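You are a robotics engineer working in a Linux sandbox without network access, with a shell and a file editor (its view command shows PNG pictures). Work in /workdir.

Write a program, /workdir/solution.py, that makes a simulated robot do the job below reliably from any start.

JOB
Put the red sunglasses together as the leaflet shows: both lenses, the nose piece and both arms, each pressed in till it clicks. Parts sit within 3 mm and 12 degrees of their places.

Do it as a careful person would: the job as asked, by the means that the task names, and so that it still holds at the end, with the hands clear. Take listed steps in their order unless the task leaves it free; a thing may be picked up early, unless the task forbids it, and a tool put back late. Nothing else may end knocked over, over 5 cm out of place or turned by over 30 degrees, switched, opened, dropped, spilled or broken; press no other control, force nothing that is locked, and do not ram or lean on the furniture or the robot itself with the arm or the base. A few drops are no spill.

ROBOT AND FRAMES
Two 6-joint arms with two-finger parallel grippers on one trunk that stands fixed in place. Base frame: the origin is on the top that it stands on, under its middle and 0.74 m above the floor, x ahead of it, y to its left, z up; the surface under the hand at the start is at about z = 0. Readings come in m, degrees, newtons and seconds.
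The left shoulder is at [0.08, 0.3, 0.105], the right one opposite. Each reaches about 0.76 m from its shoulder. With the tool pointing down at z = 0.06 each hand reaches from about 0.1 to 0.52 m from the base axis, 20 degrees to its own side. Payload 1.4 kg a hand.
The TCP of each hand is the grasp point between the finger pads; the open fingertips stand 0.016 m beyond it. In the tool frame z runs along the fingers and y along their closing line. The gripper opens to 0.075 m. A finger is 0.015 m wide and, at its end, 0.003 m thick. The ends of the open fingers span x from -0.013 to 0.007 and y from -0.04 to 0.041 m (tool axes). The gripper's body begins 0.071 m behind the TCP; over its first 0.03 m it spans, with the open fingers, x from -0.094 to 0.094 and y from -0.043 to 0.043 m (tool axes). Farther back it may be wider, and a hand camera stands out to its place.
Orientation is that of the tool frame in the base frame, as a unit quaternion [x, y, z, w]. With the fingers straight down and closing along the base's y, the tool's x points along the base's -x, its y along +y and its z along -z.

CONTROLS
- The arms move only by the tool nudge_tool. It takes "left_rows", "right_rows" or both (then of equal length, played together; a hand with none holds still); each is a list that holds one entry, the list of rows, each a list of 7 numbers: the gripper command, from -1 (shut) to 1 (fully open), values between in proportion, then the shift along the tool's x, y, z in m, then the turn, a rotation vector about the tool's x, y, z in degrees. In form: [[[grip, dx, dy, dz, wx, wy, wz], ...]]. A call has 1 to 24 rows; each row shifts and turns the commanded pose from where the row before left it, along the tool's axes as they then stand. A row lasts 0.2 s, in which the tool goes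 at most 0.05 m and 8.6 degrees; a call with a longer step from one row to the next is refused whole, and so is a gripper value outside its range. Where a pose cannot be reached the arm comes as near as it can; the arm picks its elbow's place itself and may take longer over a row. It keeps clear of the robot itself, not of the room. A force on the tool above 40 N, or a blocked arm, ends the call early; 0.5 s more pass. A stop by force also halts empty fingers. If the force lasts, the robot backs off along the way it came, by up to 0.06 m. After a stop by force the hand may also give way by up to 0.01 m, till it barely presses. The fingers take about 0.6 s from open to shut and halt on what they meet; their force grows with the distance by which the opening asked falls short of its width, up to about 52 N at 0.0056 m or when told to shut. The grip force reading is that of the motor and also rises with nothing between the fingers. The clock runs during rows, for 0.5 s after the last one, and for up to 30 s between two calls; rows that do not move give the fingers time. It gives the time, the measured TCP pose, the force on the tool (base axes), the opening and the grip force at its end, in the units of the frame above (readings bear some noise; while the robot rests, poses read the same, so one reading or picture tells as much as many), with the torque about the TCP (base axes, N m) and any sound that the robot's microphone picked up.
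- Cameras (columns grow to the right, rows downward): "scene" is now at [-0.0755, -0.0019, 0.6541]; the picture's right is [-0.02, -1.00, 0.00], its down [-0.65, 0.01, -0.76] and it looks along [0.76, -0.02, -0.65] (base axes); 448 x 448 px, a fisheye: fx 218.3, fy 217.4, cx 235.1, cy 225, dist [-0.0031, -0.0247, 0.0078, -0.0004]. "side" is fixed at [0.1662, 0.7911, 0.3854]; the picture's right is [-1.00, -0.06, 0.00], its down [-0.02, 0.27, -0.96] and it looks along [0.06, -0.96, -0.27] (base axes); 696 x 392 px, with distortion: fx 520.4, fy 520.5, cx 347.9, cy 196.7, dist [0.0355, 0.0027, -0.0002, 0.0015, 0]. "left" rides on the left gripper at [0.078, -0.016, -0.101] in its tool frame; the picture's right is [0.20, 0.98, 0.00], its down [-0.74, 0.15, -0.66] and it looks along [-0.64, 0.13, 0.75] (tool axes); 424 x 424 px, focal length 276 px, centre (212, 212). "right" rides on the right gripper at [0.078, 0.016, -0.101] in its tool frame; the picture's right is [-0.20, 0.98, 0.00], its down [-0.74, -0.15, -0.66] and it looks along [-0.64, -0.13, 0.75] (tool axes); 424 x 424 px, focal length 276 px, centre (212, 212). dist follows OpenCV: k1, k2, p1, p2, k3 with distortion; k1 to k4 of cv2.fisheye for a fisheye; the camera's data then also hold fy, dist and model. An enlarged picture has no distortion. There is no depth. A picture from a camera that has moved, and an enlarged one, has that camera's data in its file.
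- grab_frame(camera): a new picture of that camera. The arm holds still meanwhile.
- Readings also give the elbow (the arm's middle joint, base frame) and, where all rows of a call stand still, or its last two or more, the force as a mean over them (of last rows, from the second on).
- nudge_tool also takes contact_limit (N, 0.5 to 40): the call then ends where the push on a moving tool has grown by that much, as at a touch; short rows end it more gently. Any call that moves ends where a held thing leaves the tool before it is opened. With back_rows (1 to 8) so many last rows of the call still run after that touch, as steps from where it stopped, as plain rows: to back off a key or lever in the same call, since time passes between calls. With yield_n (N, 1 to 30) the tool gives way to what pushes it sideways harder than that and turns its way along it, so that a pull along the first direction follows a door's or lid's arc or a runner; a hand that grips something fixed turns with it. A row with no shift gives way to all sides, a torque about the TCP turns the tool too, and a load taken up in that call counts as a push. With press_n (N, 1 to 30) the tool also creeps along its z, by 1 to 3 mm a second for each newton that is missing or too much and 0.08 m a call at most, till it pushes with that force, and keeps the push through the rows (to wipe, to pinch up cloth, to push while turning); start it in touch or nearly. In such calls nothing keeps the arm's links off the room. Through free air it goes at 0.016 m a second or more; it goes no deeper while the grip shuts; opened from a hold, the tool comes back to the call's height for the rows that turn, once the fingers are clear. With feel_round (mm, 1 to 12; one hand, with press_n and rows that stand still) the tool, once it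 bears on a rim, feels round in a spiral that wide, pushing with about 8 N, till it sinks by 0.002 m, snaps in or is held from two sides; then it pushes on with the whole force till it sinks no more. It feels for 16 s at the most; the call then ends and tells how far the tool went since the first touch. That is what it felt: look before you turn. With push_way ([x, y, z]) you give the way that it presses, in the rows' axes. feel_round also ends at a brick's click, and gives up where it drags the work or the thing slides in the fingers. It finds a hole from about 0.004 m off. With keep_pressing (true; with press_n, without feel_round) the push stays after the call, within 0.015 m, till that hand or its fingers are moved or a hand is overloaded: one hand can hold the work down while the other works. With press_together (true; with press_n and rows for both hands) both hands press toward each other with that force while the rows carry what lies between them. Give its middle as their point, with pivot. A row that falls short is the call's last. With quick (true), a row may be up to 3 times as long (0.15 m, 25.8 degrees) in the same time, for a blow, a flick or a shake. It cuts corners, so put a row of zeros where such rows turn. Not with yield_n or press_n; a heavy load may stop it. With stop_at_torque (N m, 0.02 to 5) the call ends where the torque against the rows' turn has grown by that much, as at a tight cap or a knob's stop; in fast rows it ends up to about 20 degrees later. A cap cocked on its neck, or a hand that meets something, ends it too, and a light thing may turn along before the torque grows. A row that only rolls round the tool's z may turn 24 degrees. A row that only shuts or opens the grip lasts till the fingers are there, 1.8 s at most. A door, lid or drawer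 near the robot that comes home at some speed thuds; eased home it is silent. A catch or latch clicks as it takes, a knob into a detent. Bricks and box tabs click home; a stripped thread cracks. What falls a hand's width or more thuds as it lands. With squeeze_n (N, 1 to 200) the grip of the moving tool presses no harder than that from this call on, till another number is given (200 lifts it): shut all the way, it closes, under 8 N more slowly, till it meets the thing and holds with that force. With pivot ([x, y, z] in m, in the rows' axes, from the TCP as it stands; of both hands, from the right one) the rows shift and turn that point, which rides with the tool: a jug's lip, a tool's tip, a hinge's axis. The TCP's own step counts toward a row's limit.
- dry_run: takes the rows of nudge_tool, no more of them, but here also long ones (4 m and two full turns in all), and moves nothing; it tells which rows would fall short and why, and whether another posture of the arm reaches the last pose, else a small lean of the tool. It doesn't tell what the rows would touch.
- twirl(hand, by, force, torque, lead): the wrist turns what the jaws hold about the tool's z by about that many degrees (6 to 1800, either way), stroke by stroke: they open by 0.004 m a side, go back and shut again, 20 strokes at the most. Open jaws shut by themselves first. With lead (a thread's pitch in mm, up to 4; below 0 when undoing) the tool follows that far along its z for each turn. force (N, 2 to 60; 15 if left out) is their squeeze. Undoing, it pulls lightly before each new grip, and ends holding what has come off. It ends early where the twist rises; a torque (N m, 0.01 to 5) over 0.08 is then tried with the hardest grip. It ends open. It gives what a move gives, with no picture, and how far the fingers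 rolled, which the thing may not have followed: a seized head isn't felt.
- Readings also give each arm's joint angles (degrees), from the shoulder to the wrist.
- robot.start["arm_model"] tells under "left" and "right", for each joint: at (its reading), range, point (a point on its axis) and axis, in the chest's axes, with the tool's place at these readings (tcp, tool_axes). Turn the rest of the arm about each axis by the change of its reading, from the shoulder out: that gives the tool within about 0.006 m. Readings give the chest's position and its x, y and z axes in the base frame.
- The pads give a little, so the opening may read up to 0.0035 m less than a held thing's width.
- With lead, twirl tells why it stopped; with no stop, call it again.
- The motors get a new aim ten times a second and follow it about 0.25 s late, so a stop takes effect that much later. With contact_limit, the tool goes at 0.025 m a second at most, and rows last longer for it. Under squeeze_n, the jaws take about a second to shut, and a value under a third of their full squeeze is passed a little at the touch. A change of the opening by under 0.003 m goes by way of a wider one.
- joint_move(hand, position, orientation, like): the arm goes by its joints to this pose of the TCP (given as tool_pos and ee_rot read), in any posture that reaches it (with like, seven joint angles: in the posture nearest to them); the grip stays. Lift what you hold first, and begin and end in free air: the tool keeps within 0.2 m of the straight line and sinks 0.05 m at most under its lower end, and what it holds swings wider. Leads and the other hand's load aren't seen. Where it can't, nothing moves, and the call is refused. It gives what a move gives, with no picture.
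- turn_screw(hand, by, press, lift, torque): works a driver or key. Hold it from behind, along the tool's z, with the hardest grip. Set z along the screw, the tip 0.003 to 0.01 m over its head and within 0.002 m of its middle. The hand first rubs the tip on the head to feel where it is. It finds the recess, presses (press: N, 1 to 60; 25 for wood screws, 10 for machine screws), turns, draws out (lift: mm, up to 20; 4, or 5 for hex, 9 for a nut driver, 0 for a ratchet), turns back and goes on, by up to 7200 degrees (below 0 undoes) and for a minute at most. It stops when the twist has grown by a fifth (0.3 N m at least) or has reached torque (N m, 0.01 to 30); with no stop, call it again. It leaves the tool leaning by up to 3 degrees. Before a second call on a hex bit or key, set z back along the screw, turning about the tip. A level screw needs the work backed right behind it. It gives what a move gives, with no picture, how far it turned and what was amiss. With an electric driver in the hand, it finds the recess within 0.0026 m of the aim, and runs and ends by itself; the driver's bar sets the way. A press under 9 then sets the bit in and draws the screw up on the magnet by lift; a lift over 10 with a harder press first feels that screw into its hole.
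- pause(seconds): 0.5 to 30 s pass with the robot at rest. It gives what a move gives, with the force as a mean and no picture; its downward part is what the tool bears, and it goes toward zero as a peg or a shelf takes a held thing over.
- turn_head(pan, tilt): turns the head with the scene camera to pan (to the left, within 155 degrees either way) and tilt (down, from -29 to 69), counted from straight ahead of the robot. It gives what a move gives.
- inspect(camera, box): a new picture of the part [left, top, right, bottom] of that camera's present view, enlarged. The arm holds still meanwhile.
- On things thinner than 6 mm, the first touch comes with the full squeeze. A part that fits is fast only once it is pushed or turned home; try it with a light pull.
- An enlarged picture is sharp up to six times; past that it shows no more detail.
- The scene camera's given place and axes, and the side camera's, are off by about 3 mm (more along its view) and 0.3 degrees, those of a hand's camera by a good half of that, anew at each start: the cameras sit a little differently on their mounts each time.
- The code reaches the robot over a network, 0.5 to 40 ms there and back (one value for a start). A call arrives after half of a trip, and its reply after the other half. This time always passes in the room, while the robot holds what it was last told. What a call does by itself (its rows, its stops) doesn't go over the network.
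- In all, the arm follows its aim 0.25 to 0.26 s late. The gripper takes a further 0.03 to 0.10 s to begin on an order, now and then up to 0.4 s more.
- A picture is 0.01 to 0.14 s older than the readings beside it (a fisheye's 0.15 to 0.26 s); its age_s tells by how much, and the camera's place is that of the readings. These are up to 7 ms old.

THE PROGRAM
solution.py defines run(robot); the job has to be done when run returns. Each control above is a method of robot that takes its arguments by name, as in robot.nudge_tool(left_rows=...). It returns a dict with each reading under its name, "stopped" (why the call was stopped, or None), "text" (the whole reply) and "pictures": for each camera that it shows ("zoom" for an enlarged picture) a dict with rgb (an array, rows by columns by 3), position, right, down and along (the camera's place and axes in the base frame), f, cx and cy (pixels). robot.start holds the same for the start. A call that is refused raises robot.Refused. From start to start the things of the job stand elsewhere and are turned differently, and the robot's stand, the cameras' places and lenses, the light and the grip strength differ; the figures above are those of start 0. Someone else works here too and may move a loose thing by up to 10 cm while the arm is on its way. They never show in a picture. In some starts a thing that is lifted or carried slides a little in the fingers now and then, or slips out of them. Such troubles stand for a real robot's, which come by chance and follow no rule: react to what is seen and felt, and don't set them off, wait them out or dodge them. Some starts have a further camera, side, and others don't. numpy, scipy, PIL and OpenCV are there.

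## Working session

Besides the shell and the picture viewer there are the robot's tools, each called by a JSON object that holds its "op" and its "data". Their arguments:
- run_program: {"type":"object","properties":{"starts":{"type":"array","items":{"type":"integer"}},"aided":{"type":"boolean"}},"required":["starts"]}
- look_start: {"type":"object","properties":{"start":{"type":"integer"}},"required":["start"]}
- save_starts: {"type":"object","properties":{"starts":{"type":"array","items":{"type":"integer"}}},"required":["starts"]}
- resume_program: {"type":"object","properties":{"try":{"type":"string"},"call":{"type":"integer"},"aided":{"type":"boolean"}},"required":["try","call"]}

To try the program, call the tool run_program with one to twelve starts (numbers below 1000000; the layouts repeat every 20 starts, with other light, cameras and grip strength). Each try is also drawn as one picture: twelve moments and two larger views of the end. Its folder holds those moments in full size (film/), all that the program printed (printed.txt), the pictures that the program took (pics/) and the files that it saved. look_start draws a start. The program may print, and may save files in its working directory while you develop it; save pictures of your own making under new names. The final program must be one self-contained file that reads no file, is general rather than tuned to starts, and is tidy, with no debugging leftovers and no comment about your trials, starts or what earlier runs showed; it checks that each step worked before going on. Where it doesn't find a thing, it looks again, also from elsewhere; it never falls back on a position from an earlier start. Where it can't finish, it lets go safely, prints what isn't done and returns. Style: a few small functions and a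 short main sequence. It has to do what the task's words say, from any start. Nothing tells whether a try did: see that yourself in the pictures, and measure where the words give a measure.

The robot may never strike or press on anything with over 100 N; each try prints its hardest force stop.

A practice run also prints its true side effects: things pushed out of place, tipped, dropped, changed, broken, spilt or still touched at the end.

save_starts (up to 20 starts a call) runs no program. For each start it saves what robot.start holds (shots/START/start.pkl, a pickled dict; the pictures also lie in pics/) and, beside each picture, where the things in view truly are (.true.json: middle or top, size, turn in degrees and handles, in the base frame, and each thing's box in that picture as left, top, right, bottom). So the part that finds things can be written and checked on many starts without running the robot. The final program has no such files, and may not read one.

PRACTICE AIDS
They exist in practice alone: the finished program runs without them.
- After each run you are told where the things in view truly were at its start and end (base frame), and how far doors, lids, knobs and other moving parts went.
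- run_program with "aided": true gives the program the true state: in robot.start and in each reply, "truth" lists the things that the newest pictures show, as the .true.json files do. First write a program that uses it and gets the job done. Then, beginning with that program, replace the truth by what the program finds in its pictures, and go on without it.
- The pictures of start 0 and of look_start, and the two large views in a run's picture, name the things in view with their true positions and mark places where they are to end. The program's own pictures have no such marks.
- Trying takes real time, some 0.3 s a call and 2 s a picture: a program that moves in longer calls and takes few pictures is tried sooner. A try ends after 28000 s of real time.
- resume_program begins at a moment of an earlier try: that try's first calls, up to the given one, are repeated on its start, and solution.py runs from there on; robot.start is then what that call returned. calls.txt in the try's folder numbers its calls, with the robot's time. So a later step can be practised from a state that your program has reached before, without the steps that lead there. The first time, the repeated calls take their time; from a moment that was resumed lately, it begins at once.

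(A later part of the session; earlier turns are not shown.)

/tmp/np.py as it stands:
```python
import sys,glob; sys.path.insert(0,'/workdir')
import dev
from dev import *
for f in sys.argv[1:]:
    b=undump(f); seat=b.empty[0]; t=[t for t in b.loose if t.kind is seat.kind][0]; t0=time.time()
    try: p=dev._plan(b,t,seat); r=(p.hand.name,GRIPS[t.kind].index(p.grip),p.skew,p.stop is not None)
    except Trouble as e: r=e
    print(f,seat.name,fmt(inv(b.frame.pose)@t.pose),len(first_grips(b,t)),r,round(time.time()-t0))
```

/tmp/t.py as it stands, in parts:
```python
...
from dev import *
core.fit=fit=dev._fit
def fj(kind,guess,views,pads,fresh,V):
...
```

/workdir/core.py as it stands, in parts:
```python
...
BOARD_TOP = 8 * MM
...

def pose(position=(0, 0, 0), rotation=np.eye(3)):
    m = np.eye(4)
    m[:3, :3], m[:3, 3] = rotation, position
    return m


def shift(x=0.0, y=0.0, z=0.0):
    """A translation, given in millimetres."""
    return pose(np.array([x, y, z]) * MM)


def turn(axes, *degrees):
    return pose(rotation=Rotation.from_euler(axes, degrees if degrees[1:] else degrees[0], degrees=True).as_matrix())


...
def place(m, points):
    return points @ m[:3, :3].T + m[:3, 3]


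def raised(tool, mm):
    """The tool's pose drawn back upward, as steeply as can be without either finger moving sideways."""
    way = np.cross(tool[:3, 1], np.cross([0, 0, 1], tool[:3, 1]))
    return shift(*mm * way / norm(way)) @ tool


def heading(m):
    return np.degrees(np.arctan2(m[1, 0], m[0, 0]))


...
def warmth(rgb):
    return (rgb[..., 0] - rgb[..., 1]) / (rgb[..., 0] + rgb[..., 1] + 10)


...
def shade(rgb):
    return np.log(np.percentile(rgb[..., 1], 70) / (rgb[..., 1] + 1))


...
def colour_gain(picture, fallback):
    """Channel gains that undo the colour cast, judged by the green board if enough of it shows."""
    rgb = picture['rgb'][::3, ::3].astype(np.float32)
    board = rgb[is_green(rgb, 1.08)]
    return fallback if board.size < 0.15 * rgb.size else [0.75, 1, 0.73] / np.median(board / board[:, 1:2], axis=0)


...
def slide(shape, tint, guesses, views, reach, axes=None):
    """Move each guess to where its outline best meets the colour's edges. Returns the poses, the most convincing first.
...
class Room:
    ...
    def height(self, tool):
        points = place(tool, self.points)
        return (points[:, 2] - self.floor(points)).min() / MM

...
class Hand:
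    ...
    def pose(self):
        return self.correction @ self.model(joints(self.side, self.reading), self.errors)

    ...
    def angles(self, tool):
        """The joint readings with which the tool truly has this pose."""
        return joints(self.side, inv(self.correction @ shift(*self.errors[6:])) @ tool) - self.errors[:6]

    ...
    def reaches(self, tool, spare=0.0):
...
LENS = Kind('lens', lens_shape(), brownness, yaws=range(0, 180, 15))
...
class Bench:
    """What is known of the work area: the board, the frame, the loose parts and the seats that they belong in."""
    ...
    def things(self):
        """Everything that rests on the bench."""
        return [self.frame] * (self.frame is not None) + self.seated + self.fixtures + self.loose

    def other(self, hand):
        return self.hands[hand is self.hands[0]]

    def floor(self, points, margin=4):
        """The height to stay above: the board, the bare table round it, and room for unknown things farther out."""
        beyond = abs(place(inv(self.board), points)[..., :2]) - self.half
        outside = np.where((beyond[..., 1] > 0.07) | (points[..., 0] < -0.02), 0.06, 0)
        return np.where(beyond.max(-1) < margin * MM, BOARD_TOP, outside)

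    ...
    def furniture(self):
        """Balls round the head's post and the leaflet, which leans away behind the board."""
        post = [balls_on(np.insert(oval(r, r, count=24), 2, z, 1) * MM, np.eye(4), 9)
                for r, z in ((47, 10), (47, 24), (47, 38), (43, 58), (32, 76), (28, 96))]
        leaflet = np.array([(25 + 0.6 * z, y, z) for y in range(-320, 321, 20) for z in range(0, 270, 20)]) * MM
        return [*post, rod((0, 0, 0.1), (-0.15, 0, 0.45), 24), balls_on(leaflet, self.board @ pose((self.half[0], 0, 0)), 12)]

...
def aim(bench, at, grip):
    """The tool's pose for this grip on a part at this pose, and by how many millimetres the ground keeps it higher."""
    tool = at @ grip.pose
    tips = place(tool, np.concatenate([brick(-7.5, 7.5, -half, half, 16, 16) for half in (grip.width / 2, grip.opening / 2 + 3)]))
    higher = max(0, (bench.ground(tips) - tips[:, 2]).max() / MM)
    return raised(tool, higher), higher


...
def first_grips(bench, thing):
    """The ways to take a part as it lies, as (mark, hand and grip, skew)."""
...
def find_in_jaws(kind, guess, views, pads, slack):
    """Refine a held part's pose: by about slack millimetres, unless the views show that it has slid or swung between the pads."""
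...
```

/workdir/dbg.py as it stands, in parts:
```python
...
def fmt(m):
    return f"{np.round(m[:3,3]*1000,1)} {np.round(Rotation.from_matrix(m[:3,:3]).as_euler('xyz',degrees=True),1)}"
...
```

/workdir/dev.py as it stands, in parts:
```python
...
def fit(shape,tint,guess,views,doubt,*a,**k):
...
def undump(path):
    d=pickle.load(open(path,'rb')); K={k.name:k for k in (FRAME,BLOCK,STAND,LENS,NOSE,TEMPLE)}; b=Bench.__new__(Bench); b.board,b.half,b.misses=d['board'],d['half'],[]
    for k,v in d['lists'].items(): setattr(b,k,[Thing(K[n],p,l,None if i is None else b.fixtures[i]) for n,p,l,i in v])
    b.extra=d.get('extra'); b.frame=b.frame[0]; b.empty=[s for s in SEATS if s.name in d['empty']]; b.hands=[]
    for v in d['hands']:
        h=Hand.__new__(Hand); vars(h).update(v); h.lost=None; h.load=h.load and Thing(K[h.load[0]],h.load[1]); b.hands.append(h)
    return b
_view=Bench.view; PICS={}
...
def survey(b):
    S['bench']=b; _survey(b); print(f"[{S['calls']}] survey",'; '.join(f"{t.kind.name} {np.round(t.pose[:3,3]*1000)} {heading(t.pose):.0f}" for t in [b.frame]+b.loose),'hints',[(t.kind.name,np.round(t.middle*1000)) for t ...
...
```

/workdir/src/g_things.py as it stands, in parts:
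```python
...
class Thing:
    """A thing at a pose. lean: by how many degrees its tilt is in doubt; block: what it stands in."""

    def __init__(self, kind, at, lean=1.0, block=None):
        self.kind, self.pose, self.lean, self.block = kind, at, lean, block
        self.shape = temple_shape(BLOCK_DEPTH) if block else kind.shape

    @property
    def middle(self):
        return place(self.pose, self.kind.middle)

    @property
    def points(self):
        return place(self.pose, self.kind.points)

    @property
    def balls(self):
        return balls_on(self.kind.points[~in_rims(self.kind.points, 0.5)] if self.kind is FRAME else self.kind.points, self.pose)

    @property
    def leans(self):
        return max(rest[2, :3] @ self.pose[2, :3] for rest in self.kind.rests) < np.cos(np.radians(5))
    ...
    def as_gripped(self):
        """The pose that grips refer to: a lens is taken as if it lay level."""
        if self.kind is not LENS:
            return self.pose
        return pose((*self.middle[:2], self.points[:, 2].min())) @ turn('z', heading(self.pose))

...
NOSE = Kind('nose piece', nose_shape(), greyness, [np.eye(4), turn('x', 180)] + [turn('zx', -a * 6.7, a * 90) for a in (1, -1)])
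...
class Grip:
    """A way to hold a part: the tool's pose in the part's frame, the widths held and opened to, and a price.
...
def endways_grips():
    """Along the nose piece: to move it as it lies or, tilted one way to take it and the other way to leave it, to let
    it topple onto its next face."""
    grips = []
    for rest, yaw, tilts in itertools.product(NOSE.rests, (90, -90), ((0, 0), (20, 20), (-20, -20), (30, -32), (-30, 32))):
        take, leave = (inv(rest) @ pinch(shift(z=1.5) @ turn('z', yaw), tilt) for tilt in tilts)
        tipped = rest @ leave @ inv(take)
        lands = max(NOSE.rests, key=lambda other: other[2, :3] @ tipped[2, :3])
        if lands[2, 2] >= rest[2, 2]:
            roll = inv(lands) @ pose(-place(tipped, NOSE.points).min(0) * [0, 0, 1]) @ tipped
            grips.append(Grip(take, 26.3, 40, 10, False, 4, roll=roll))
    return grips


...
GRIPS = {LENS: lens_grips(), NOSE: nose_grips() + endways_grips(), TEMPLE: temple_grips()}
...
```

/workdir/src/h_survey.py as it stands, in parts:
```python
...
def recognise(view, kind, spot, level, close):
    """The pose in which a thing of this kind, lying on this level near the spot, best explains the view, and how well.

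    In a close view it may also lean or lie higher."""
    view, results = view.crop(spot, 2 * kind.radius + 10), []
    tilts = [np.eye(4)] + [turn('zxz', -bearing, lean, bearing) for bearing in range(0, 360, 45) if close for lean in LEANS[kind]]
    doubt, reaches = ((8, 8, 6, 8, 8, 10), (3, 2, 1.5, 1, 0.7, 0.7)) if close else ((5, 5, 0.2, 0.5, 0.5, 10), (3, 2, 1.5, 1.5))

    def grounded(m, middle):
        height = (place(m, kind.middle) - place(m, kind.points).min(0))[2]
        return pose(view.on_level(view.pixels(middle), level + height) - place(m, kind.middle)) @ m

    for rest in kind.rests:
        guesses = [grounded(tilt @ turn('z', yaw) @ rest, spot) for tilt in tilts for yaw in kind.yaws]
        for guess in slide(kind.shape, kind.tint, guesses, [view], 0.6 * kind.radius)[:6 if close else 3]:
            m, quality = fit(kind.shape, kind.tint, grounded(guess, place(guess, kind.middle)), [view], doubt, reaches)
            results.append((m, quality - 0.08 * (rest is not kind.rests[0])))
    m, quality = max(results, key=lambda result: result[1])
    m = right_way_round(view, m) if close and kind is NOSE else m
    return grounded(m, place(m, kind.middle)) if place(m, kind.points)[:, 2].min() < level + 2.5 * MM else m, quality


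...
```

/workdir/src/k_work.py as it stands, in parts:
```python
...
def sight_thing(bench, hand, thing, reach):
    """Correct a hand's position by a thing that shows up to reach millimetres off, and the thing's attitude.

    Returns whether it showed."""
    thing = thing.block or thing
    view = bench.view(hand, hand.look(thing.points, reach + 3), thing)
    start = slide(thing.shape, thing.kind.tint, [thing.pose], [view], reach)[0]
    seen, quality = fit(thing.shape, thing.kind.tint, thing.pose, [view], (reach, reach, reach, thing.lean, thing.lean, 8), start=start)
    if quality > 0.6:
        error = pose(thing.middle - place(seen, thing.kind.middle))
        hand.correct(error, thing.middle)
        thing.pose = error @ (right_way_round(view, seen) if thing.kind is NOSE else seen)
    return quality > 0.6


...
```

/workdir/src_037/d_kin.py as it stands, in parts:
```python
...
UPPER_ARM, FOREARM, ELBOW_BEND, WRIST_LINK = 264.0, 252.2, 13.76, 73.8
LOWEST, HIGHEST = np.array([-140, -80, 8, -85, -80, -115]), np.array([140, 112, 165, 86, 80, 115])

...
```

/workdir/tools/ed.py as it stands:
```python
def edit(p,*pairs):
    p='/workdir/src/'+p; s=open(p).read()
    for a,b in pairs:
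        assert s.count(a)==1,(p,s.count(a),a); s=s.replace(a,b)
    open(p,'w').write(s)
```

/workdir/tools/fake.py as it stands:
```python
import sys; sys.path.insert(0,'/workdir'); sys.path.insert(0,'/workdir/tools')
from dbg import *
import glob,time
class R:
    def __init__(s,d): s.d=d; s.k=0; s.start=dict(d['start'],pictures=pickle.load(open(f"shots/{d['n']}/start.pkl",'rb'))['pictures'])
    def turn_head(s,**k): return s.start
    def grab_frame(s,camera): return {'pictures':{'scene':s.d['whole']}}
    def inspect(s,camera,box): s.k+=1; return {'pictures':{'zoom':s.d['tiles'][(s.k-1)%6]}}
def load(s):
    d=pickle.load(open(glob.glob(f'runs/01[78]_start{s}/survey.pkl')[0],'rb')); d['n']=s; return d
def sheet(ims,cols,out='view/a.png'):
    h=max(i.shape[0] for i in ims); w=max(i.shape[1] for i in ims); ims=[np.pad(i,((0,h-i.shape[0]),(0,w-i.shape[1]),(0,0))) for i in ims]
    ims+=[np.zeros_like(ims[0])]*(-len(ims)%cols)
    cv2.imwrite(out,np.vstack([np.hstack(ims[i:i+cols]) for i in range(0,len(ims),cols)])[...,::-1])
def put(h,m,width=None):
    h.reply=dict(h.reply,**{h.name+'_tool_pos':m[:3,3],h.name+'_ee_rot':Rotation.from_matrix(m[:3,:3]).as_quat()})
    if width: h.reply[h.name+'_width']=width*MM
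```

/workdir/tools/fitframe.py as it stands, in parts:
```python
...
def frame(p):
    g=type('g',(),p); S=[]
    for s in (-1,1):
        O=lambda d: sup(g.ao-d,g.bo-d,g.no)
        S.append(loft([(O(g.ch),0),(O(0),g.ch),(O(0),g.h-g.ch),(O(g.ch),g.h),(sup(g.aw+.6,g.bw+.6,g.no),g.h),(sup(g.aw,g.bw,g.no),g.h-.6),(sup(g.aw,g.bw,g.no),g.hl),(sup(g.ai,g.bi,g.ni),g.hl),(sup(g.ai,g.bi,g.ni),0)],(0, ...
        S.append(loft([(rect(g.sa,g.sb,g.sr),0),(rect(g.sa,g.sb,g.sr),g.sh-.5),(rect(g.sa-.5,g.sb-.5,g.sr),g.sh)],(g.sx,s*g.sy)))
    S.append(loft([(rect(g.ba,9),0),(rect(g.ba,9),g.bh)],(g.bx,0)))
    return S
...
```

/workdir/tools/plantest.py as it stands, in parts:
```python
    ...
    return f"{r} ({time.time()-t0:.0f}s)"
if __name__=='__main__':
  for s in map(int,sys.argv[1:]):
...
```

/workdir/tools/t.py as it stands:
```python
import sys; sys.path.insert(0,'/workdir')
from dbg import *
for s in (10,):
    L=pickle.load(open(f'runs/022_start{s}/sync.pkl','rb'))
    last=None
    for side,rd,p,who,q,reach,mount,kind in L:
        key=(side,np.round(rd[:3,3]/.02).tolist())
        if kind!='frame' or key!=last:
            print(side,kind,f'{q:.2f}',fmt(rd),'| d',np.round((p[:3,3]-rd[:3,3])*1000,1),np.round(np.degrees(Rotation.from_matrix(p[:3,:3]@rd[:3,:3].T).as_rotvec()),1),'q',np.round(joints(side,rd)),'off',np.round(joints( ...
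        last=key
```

View /workdir/view/a.png

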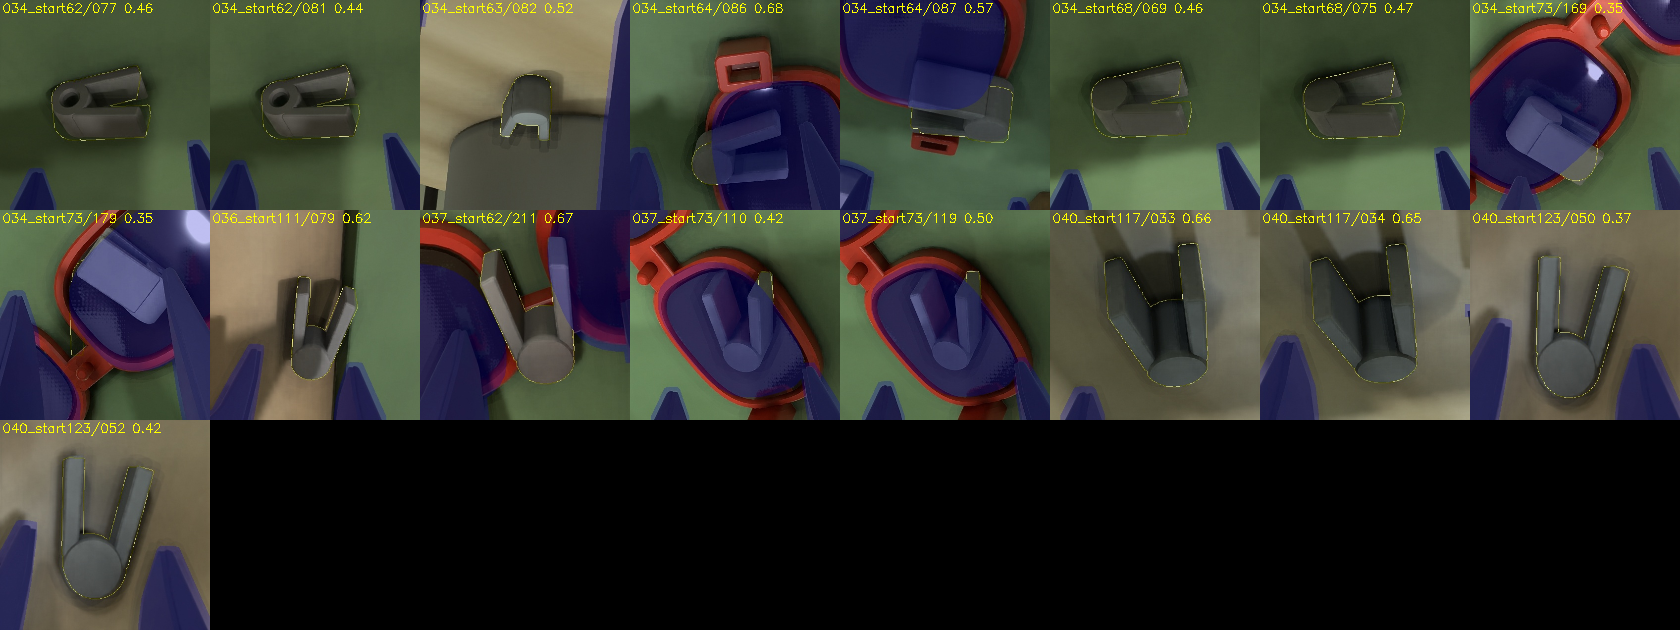

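```bash
cd /workdir && grep -n -B1 -A3 "033_thing\|034_thing" runs/040_start117/log.txt | head -8; cat > /tmp/g.py <<'E'
import sys,glob,json,re; sys.path.insert(0,'/workdir'); sys.path.insert(0,'/workdir/tools')
from fake import *
def raw(jpg):
    a=cv2.resize(cv2.imread(jpg),(53,53),interpolation=cv2.INTER_AREA).astype(float); d=jpg.rsplit('/',1)[0]
    fs=sorted(glob.glob(d+'/pics/*zoom.png')); E=[np.median(abs(cv2.resize(cv2.imread(f),(53,53),interpolation=cv2.INTER_AREA)-a)) for f in fs]; i=int(np.argmin(E)); side=json.load(open(fs[i][:-3]+'json'))
    g=1
    for f in fs[max(0,i-30):i+1]:
        im=cv2.imread(f)[...,::-1]; j=json.load(open(f[:-3]+'json'))
        if j['position'][2]<.5 and np.sign(j['position'][1]-.0)==np.sign(j['position'][1]): g=colour_gain(dict(rgb=im),g)
    return cv2.imread(fs[i])[...,::-1],g
def lb(rgb): return np.clip(np.log((rgb[...,2]+4)/(rgb[...,:2].max(-1)+4))+.25,-.2,.4)/.2
ims=[]
if __name__=='__main__':
  for f in ('runs/040_start123/050_thing.jpg','runs/040_start117/034_thing.jpg','runs/036_start111/079_thing.jpg','runs/037_start73/110_thing.jpg'):
    im,g=raw(f); print(g); rgb=cv2.GaussianBlur((im*g).astype(np.float32),(0,0),.8); ims.append(cv2.resize(np.clip(im*1.5,0,255).astype(np.uint8),(280,280)))
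    for t in (greyness,blueness,lambda r:warmth(r)*8+.5,lambda r:shade(r)+.3): ims.append(cv2.resize(np.repeat(np.clip(t(rgb)*140+50,0,255).astype(np.uint8)[...,None],3,2),(280,280)))
  sheet(ims,5)
E
python3 /tmp/g.py
```

```text
45-   032_thing r q0.79 [4.04 0.87 2.56] [ 0.1 -0.6 -2.1]
46:   033_thing r q0.66 [-0.7   0.14  0.1 ] [-0.4 -0.  -0.4]
47:   034_thing r q0.65 [-0.15 -0.2  -0.41] [0.  0.  0.1]
48-   035_thing r q0.69 [ 0.01 -0.01  0.41] [ 0.1  0.  -0.1]
49-[126 t141] take w 14.4 held [ 0.34  0.15 -0.54] [ 0.  -0.1  0.1]
50-   036_frame r q0.96 [ 0.74  1.4  -0.13] [-0.3 -0.1 -0.8]
[0.96 1.   0.99]
[1.04 1.   0.98]
[0.92 1.   1.01]
[0.95 1.   1.07]
```

View /workdir/view/a.png

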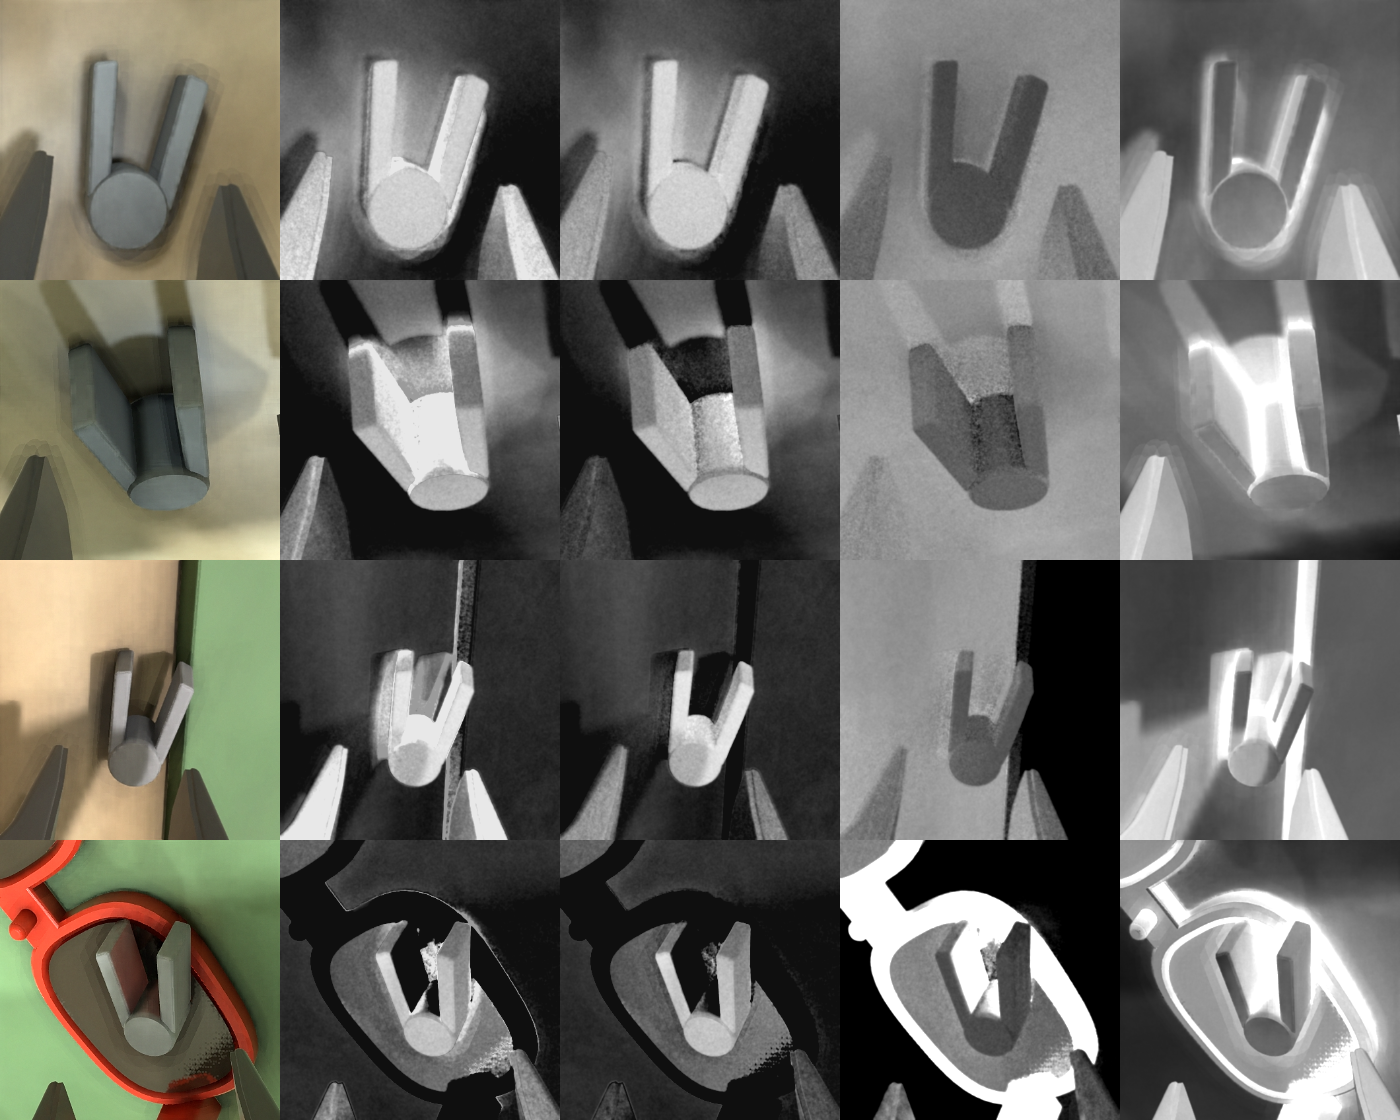

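```bash
cd /workdir && python3 - <<'E'
import sys; sys.path.insert(0,'tools')
from ed import edit
edit('g_things.py',('''    @property
    def leans(self):''','''    @property
    def tint(self):
        """On the bare table a shadow looks as grey as the nose piece does."""
        return blueness if self.kind is NOSE and self.points[:, 2].min() < BOARD_TOP / 2 else self.kind.tint

    @property
    def leans(self):'''))
edit('k_work.py',("slide(thing.shape, thing.kind.tint,","slide(thing.shape, thing.tint,"),("fit(thing.shape, thing.kind.tint,","fit(thing.shape, thing.tint,"))
edit('h_survey.py',('''        for guess in slide(kind.shape, kind.tint, guesses, [view], 0.6 * kind.radius)[:6 if close else 3]:
            m, quality = fit(kind.shape, kind.tint, grounded(''','''        tint = Thing(kind, guesses[0]).tint
        for guess in slide(kind.shape, tint, guesses, [view], 0.6 * kind.radius)[:6 if close else 3]:
            m, quality = fit(kind.shape, tint, grounded('''))
E
sh tools/build.sh; grep "survey" runs/040_start130/log.txt | head -2 | cut -c1-200; cat > /tmp/np2.py <<'E'
import sys,glob; sys.path.insert(0,'/workdir')
import dev
from dev import *
b=undump(sys.argv[1]); t=[t for t in b.loose if t.kind is b.empty[0].kind][0]; print(fmt(t.pose),[ (x.kind.name,np.round(x.middle*1000)) for x in b.things()])
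for h in b.hands:
  for i,g in enumerate(GRIPS[t.kind]):
   for sk in g.skews:
    at=t.as_gripped@turn('z',sk)
    if (at@g.pose)[2,2]>-.4: continue
    room=b.room(h,g.opening,[t]); tool,hi=aim(b,at,g); T=[raised(tool,25*s) for s in (0,.5,1)]
    r=all(h.reaches(x,3) for x in T); gap=min(map(room.gap,T))
    if hi<g.give and gap>-3: print(h.name,i,sk,g.opening,'gap',round(gap,1),'height',round(room.height(tool),1),r,np.round(h.angles(tool)))
E
python3 /tmp/np2.py runs/040_start130/noplan.pkl
```

```text
[8] survey frame [274.  19.   8.] 0; arm [ 355. -122.   12.] -1; arm [355. 160.  12.] 1; lens [243. 170.  22.] -1; lens [ 243. -131.   22.] 2; nose piece [ 289. -155.    8.] -180 hints []
[121] survey frame [274.  19.   8.] -0; arm [ 355. -122.   12.] -1; arm [355. 160.  12.] 1; nose piece [ 289. -155.    8.] -179 hints []
[ 288.8 -154.8    8. ] [   0.    -0.  -179.6] [('frame', array([274.,  19.,  16.])), ('lens', array([274.,  54.,  11.])), ('lens', array([274., -15.,  11.])), ('block', array([ 355., -122.,   23.])), ('block', array([355., 160.,  23.])), ('stand', array([243., 170.,  15.])), ('stand', array([ 243., -131.,   15.])), ('arm', array([ 347., -120.,   80.])), ('arm', array([347., 161.,  80.])), ('nose piece', array([ 296., -155.,   15.]))]
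left 0 0 34 gap 0.9 height 4.0 False [ -67.   57.   42.   83.   -1. -113.]
left 0 -12 34 gap 9.9 height 4.0 False [ -66.   54.   48.   80.   -1. -126.]
left 1 0 24 gap 0.9 height 4.0 False [ -67.   57.   42.   83.   -1. -113.]
left 2 0 34 gap -2.3 height 3.1 True [ -72.   49.   60.   68.   13. -109.]
left 2 -12 34 gap 6.3 height 3.1 False [ -71.   43.   70.   60.   12. -122.]
left 3 0 24 gap -2.3 height 3.1 True [ -72.   49.   60.   68.   13. -109.]
left 4 0 34 gap 3.1 height 3.1 False [ -62.   71.    0.  117.  -14. -119.]
left 4 -12 34 gap -2.9 height 3.1 False [ -62.   71.    0.  120.  -12. -131.]
left 5 0 24 gap 3.1 height 3.1 False [ -62.   71.    0.  117.  -14. -119.]
left 6 0 34 gap -1.9 height 2.4 True [ -76.   47.   70.   58.   26. -106.]
left 6 12 34 gap -1.8 height 2.4 True [-76.  57.  51.  73.  27. -92.]
left 6 -12 34 gap -0.4 height 2.4 False [ -75.   39.   83.   46.   24. -120.]
left 7 0 24 gap -1.3 height 2.4 True [ -76.   47.   70.   58.   26. -106.]
left 8 -12 34 gap -2.9 height 2.4 False [ -58.   73.    0.  128.  -21. -137.]
left 10 -12 34 gap -2.9 height 4.0 False [-59.  72.   0. 109.  -1.  47.]
left 12 -12 34 gap -2.9 height 3.1 False [-55.  75.   0. 117. -11.  42.]
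left 14 -12 34 gap -2.9 height 3.1 False [-63.  58.  38.  76.  11.  50.]
left 18 12 34 gap 0.4 height 2.4 False [-68.  57.  41.  78.  27.  78.]
left 18 -12 34 gap -2.9 height 2.4 True [-67.  46.  63.  56.  22.  51.]
left 20 0 40 gap 10.6 height 1.5 False [-64.  73.   0. 109.  -1. -26.]
left 21 0 40 gap 13.8 height 1.3 False [-66.  77.   0. 123.   7. -23.]
left 39 0 40 gap 15.9 height -38.6 False [-67.  90.   0. 151.  13.  -9.]
left 43 0 40 gap 15.9 height -29.3 False [-66.  83.   0. 157.  14. 171.]
right 0 0 34 gap 10.5 height 4.0 False [ 37.  -3. 129.  55.  -0. 143.]
right 0 12 34 gap 7.0 height 4.0 False [ 35.  -4. 130.  55.  -0. 157.]
right 0 -12 34 gap 13.6 height 4.0 False [ 38.  -1. 128.  55.  -0. 129.]
right 1 0 24 gap 10.5 height 4.0 False [ 37.  -3. 129.  55.  -0. 143.]
right 2 0 34 gap 4.0 height 3.1 False [ 44. -12. 142.  41. -11. 136.]
right 2 12 34 gap 2.6 height 3.1 False [ 40. -15. 145.  39.  -7. 152.]
right 2 -12 34 gap 6.3 height 3.1 False [ 47.  -8. 138.  43. -13. 121.]
right 3 0 24 gap 4.3 height 3.1 False [ 44. -12. 142.  41. -11. 136.]
right 4 0 34 gap 3.1 height 3.1 False [ 31.   9. 116.  70.   7. 150.]
right 4 12 34 gap 8.9 height 3.1 False [ 31.  10. 115.  71.   5. 161.]
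right 4 -12 34 gap -2.9 height 3.1 False [ 30.   8. 117.  68.  10. 138.]
right 5 0 24 gap 3.1 height 3.1 False [ 31.   9. 116.  70.   7. 150.]
right 6 0 34 gap -1.9 height 2.4 False [ 52. -17. 152.  28. -22. 131.]
right 6 12 34 gap -1.8 height 2.4 False [ 46. -23. 157.  25. -16. 149.]
right 6 -12 34 gap -0.4 height 2.4 False [ 56.  -9. 146.  34. -26. 114.]
right 7 0 24 gap -1.3 height 2.4 False [ 52. -17. 152.  28. -22. 131.]
right 8 -12 34 gap -2.9 height 2.4 False [ 25.  19. 106.  80.  16. 146.]
right 10 -12 34 gap -2.9 height 4.0 True [ 26.  12. 114.  56.  -0. -38.]
right 12 -12 34 gap -2.9 height 3.1 True [ 21.  24. 101.  69.   8. -33.]
right 14 -12 34 gap -2.9 height 3.1 True [ 32.   1. 125.  45. -11. -44.]
right 18 12 34 gap 0.4 height 2.4 True [ 35. -11. 139.  28. -11. -21.]
right 18 -12 34 gap -2.9 height 2.4 True [ 39.  -7. 134.  36. -22. -48.]
right 20 0 40 gap 10.6 height 1.5 False [  22.    3.  125.   54.   -0. -113.]
right 21 0 40 gap 1.5 height 1.3 True [   9.    1.  133.   45.   19. -101.]
right 39 0 40 gap 15.9 height -38.6 True [ -7.  27. 129.  47.  57. -64.]
right 43 0 40 gap 15.9 height -29.3 True [  2.   9. 130.  50.  59.  98.]
```

```bash
cd /workdir && cat > tools/cover.py <<'E'
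"""offline: share of upright nose poses for which some first grip exists"""
import sys; sys.path.insert(0,'/workdir/tools')
from fake import *
def bench(s):
    b=Bench(R(load(s))); b.survey(); b.loose=[t for t in b.loose if t.kind is not LENS]
    b.seated=[Thing(LENS,b.frame.pose@x.pose) for x in SEATS[:2]]; b.empty=list(SEATS[2:]); return b
def true_nose(s):
    t=[t for t in load(s)['truth'] if t['name']=='nose piece'][0]
    return pose((*t['centre'][:2],BOARD_TOP if t['centre'][2]>.0135 else 0))@turn('z',t['yaw']+90)@NOSE.rests[0]
if __name__=='__main__':
  tot=[0,0]
  for s in map(int,sys.argv[2:]):
    rng=np.random.default_rng(s); b=bench(s); b.loose=[t for t in b.loose if t.kind is not NOSE]; m0=true_nose(s); bad=[]
    tree=KDTree(np.concatenate([t.points for t in b.things()]+[b.furniture()[0][:,:3]])[:,:2]); n=0
    while n<int(sys.argv[1]):
        own=n<6
        m=shift(*rng.normal(0,1,2))@m0@turn('z',rng.normal(0,2.5)) if own else turn('z',0)@shift(*(np.array([[np.cos(a:=rng.uniform(0,6.3))],[np.sin(a)]])[:,0]*rng.uniform(30,100)))@m0@turn('z',rng.uniform(0,360))
        if not own:
            P=place(m,NOSE.points); fl=b.floor(P,0)
            if np.ptp(fl) or fl[0]>.05 or tree.query(P[:,:2])[0].min()<.012 or norm(m[:2,3])<.075 or place(inv(b.board),P)[:,0].max()>b.half[0]: continue
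            m[2,3]=fl[0]
        t=Thing(NOSE,m); b.loose.append(t); k=len(first_grips(b,t)); b.loose.pop(); n+=1
        if not k: bad.append(('OWN' if own else '')+str(np.round(m[:2,3]*1000))+f'{heading(m):.0f}')
        tot[0]+=not k; tot[1]+=1
    print(s,*bad)
  print(tot)
E
time (python3 tools/cover.py 26 0 1 2 3 4 5 6 7 8 9 > /tmp/p1.txt 2>&1 &  python3 tools/cover.py 26 10 12 13 14 15 16 17 18 19 > /tmp/p2.txt 2>&1; wait); cat /tmp/p1.txt /tmp/p2.txt
```

```text
0 [ 282. -180.]-158
1
2
3
4
5
6
7
8
9 [344. 149.]72 [281. 127.]154
[3, 260]
10 [348. -81.]-97
12
13 [307. 131.]-74
14 [154. 215.]-66
15 [321. -91.]54
16 [262. 136.]-21
17
18 [71. 32.]-74
19
[6, 234]
real	1m3.419s
user	2m3.266s
sys	0m2.108s
```

```bash
cd /workdir && python3 - <<'E'
import sys; sys.path.insert(0,'tools')
from ed import edit
edit('g_things.py',('''    """Along the nose piece: to move it as it lies or, tilted one way to take it and the other way to leave it, to let
    it topple onto its next face."""
    grips = []
    for rest, yaw, tilts in itertools.product(NOSE.rests, (90, -90), ((0, 0), (20, 20), (-20, -20), (30, -32), (-30, 32))):
''','''    """From the nose piece's head to both wing tips or to one: to move it as it lies or, tilted one way to take it and
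    the other way to leave it, to let it topple onto its next face."""
    grips, moves, topples = [], [(0, 0), (20, 20), (-20, -20)], [(30, -32), (-30, 32)]
    for rest, yaw, tilts in [*itertools.product(NOSE.rests, (90, -90), moves + topples),
                             *itertools.product(NOSE.rests[:2], (67, 113, -67, -113), moves)]:
'''),("Grip(take, 26.3, 40, 10, False, 4, roll=roll)","Grip(take, 27, 40, 10 + abs(abs(yaw) - 90) / 4, False, 4, roll=roll)"))
edit('d_kin.py',("-80, -115])","-80, -117])"),("80, 115])","80, 117])"))
E
sh tools/build.sh; python3 /tmp/np.py runs/040_start130/noplan.pkl | tail -1; time (python3 tools/cover.py 26 0 1 2 3 4 5 6 7 8 9 > /tmp/p1.txt 2>&1 &  python3 tools/cover.py 26 10 12 13 14 15 16 17 18 19 > /tmp/p2.txt 2>&1; wait); cat /tmp/p1.txt /tmp/p2.txt | tr '\n' ';'
```

```text
runs/040_start130/noplan.pkl nose piece [  15.  -174.1    0. ] [   0.1   -0.  -179.6] 4 ('right', 20, 0, True) 7
0;1;2;3;4;5;6;7;8;9 [281. 127.]154;[1, 260];10;12;13;14;15 [321. -91.]54;16 [262. 136.]-21;17;18;19;[2, 234];
real	1m24.804s
user	2m42.331s
sys	0m2.502s
```

```bash
cd /workdir && cat > tools/lint.py <<'E'
"""undefined and unused global names, long lines"""
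import ast,sys,builtins,re
src=open(sys.argv[1] if sys.argv[1:] else '/workdir/core.py').read(); T=ast.parse(src)
stored={n.id for n in ast.walk(T) if isinstance(n,ast.Name) and isinstance(n.ctx,ast.Store)}|{a.arg for a in ast.walk(T) if isinstance(a,ast.arg)}
defs={n.name for n in ast.walk(T) if isinstance(n,(ast.FunctionDef,ast.ClassDef))}|{(a.asname or a.name) for n in ast.walk(T) if isinstance(n,(ast.Import,ast.ImportFrom)) for a in n.names}|{n.name for n in ast.walk(T) if isinstance(n,ast.ExceptHandler)}
used={n.id for n in ast.walk(T) if isinstance(n,ast.Name) and isinstance(n.ctx,ast.Load)}; attrs={n.attr for n in ast.walk(T) if isinstance(n,ast.Attribute) and isinstance(n.ctx,ast.Load)}
print('undefined',used-stored-defs-set(dir(builtins))); print('unused',(defs|stored)-used-attrs-{'_','__init__','run',None})
print('unused attrs',{n.attr for n in ast.walk(T) if isinstance(n,ast.Attribute) and isinstance(n.ctx,ast.Store)}-attrs)
print('lines',src.count('\n'),'long',sum(len(l)>140 for l in src.split('\n')))
E
python3 tools/lint.py; python3 -c "import solution"; sed -i 's/^core.fit=fit=dev._fit/core.fit=dev._fit/' /tmp/t.py; cat > /tmp/t2.py <<'E'
import sys,glob; sys.path.insert(0,'/workdir')
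import dev
from dev import *
import os; os.chdir('/tmp')
for f in ['/workdir/runs/040_start118/load_nose_053.pkl']+sorted(glob.glob('/workdir/runs/040_start118/load_arm*'))[:2]+sorted(glob.glob('/workdir/runs/040_start118/load_lens*'))[:2]:
    b=undump(f); h=[x for x in b.hands if x.name==b.extra['hand']][0]; k=h.load.kind
    views=[dev._view(b,e,b.extra['pics'][e.name],h.load) for e in (h,b.other(h))[:1 if k is LENS else 2]]
    def sl(hand=h): return find_in_jaws(k,h.pose@b.extra['before'],views,h.pose@shift(z=10),b.extra['reach']/7)
    print(k.name,sl()[1])
E
python3 /tmp/t2.py
```

```text
undefined set()
unused set()
unused attrs set()
lines 1482 long 4
   001_load l q0.83 [-1.79 -0.41  1.59] [-0.6  0.2  1. ]
nose piece 0.8305084745762712
   002_load l q0.84 [ 0.86 -0.59  0.65] [-0.1  1.8 -0.5]
arm 0.9795918367346939
   003_load l q0.99 [-0.69 -0.12  0.03] [-0.   0.1 -0. ]
arm 0.9877300613496932
   004_load l q0.99 [-0.11 -0.8   0.01] [ 1.   0.4 -1.3]
lens 0.9854014598540146
   005_load l q0.85 [ 0.07 -0.19  0.07] [ 0.1  0.  -0.1]
lens 0.8523489932885906
```

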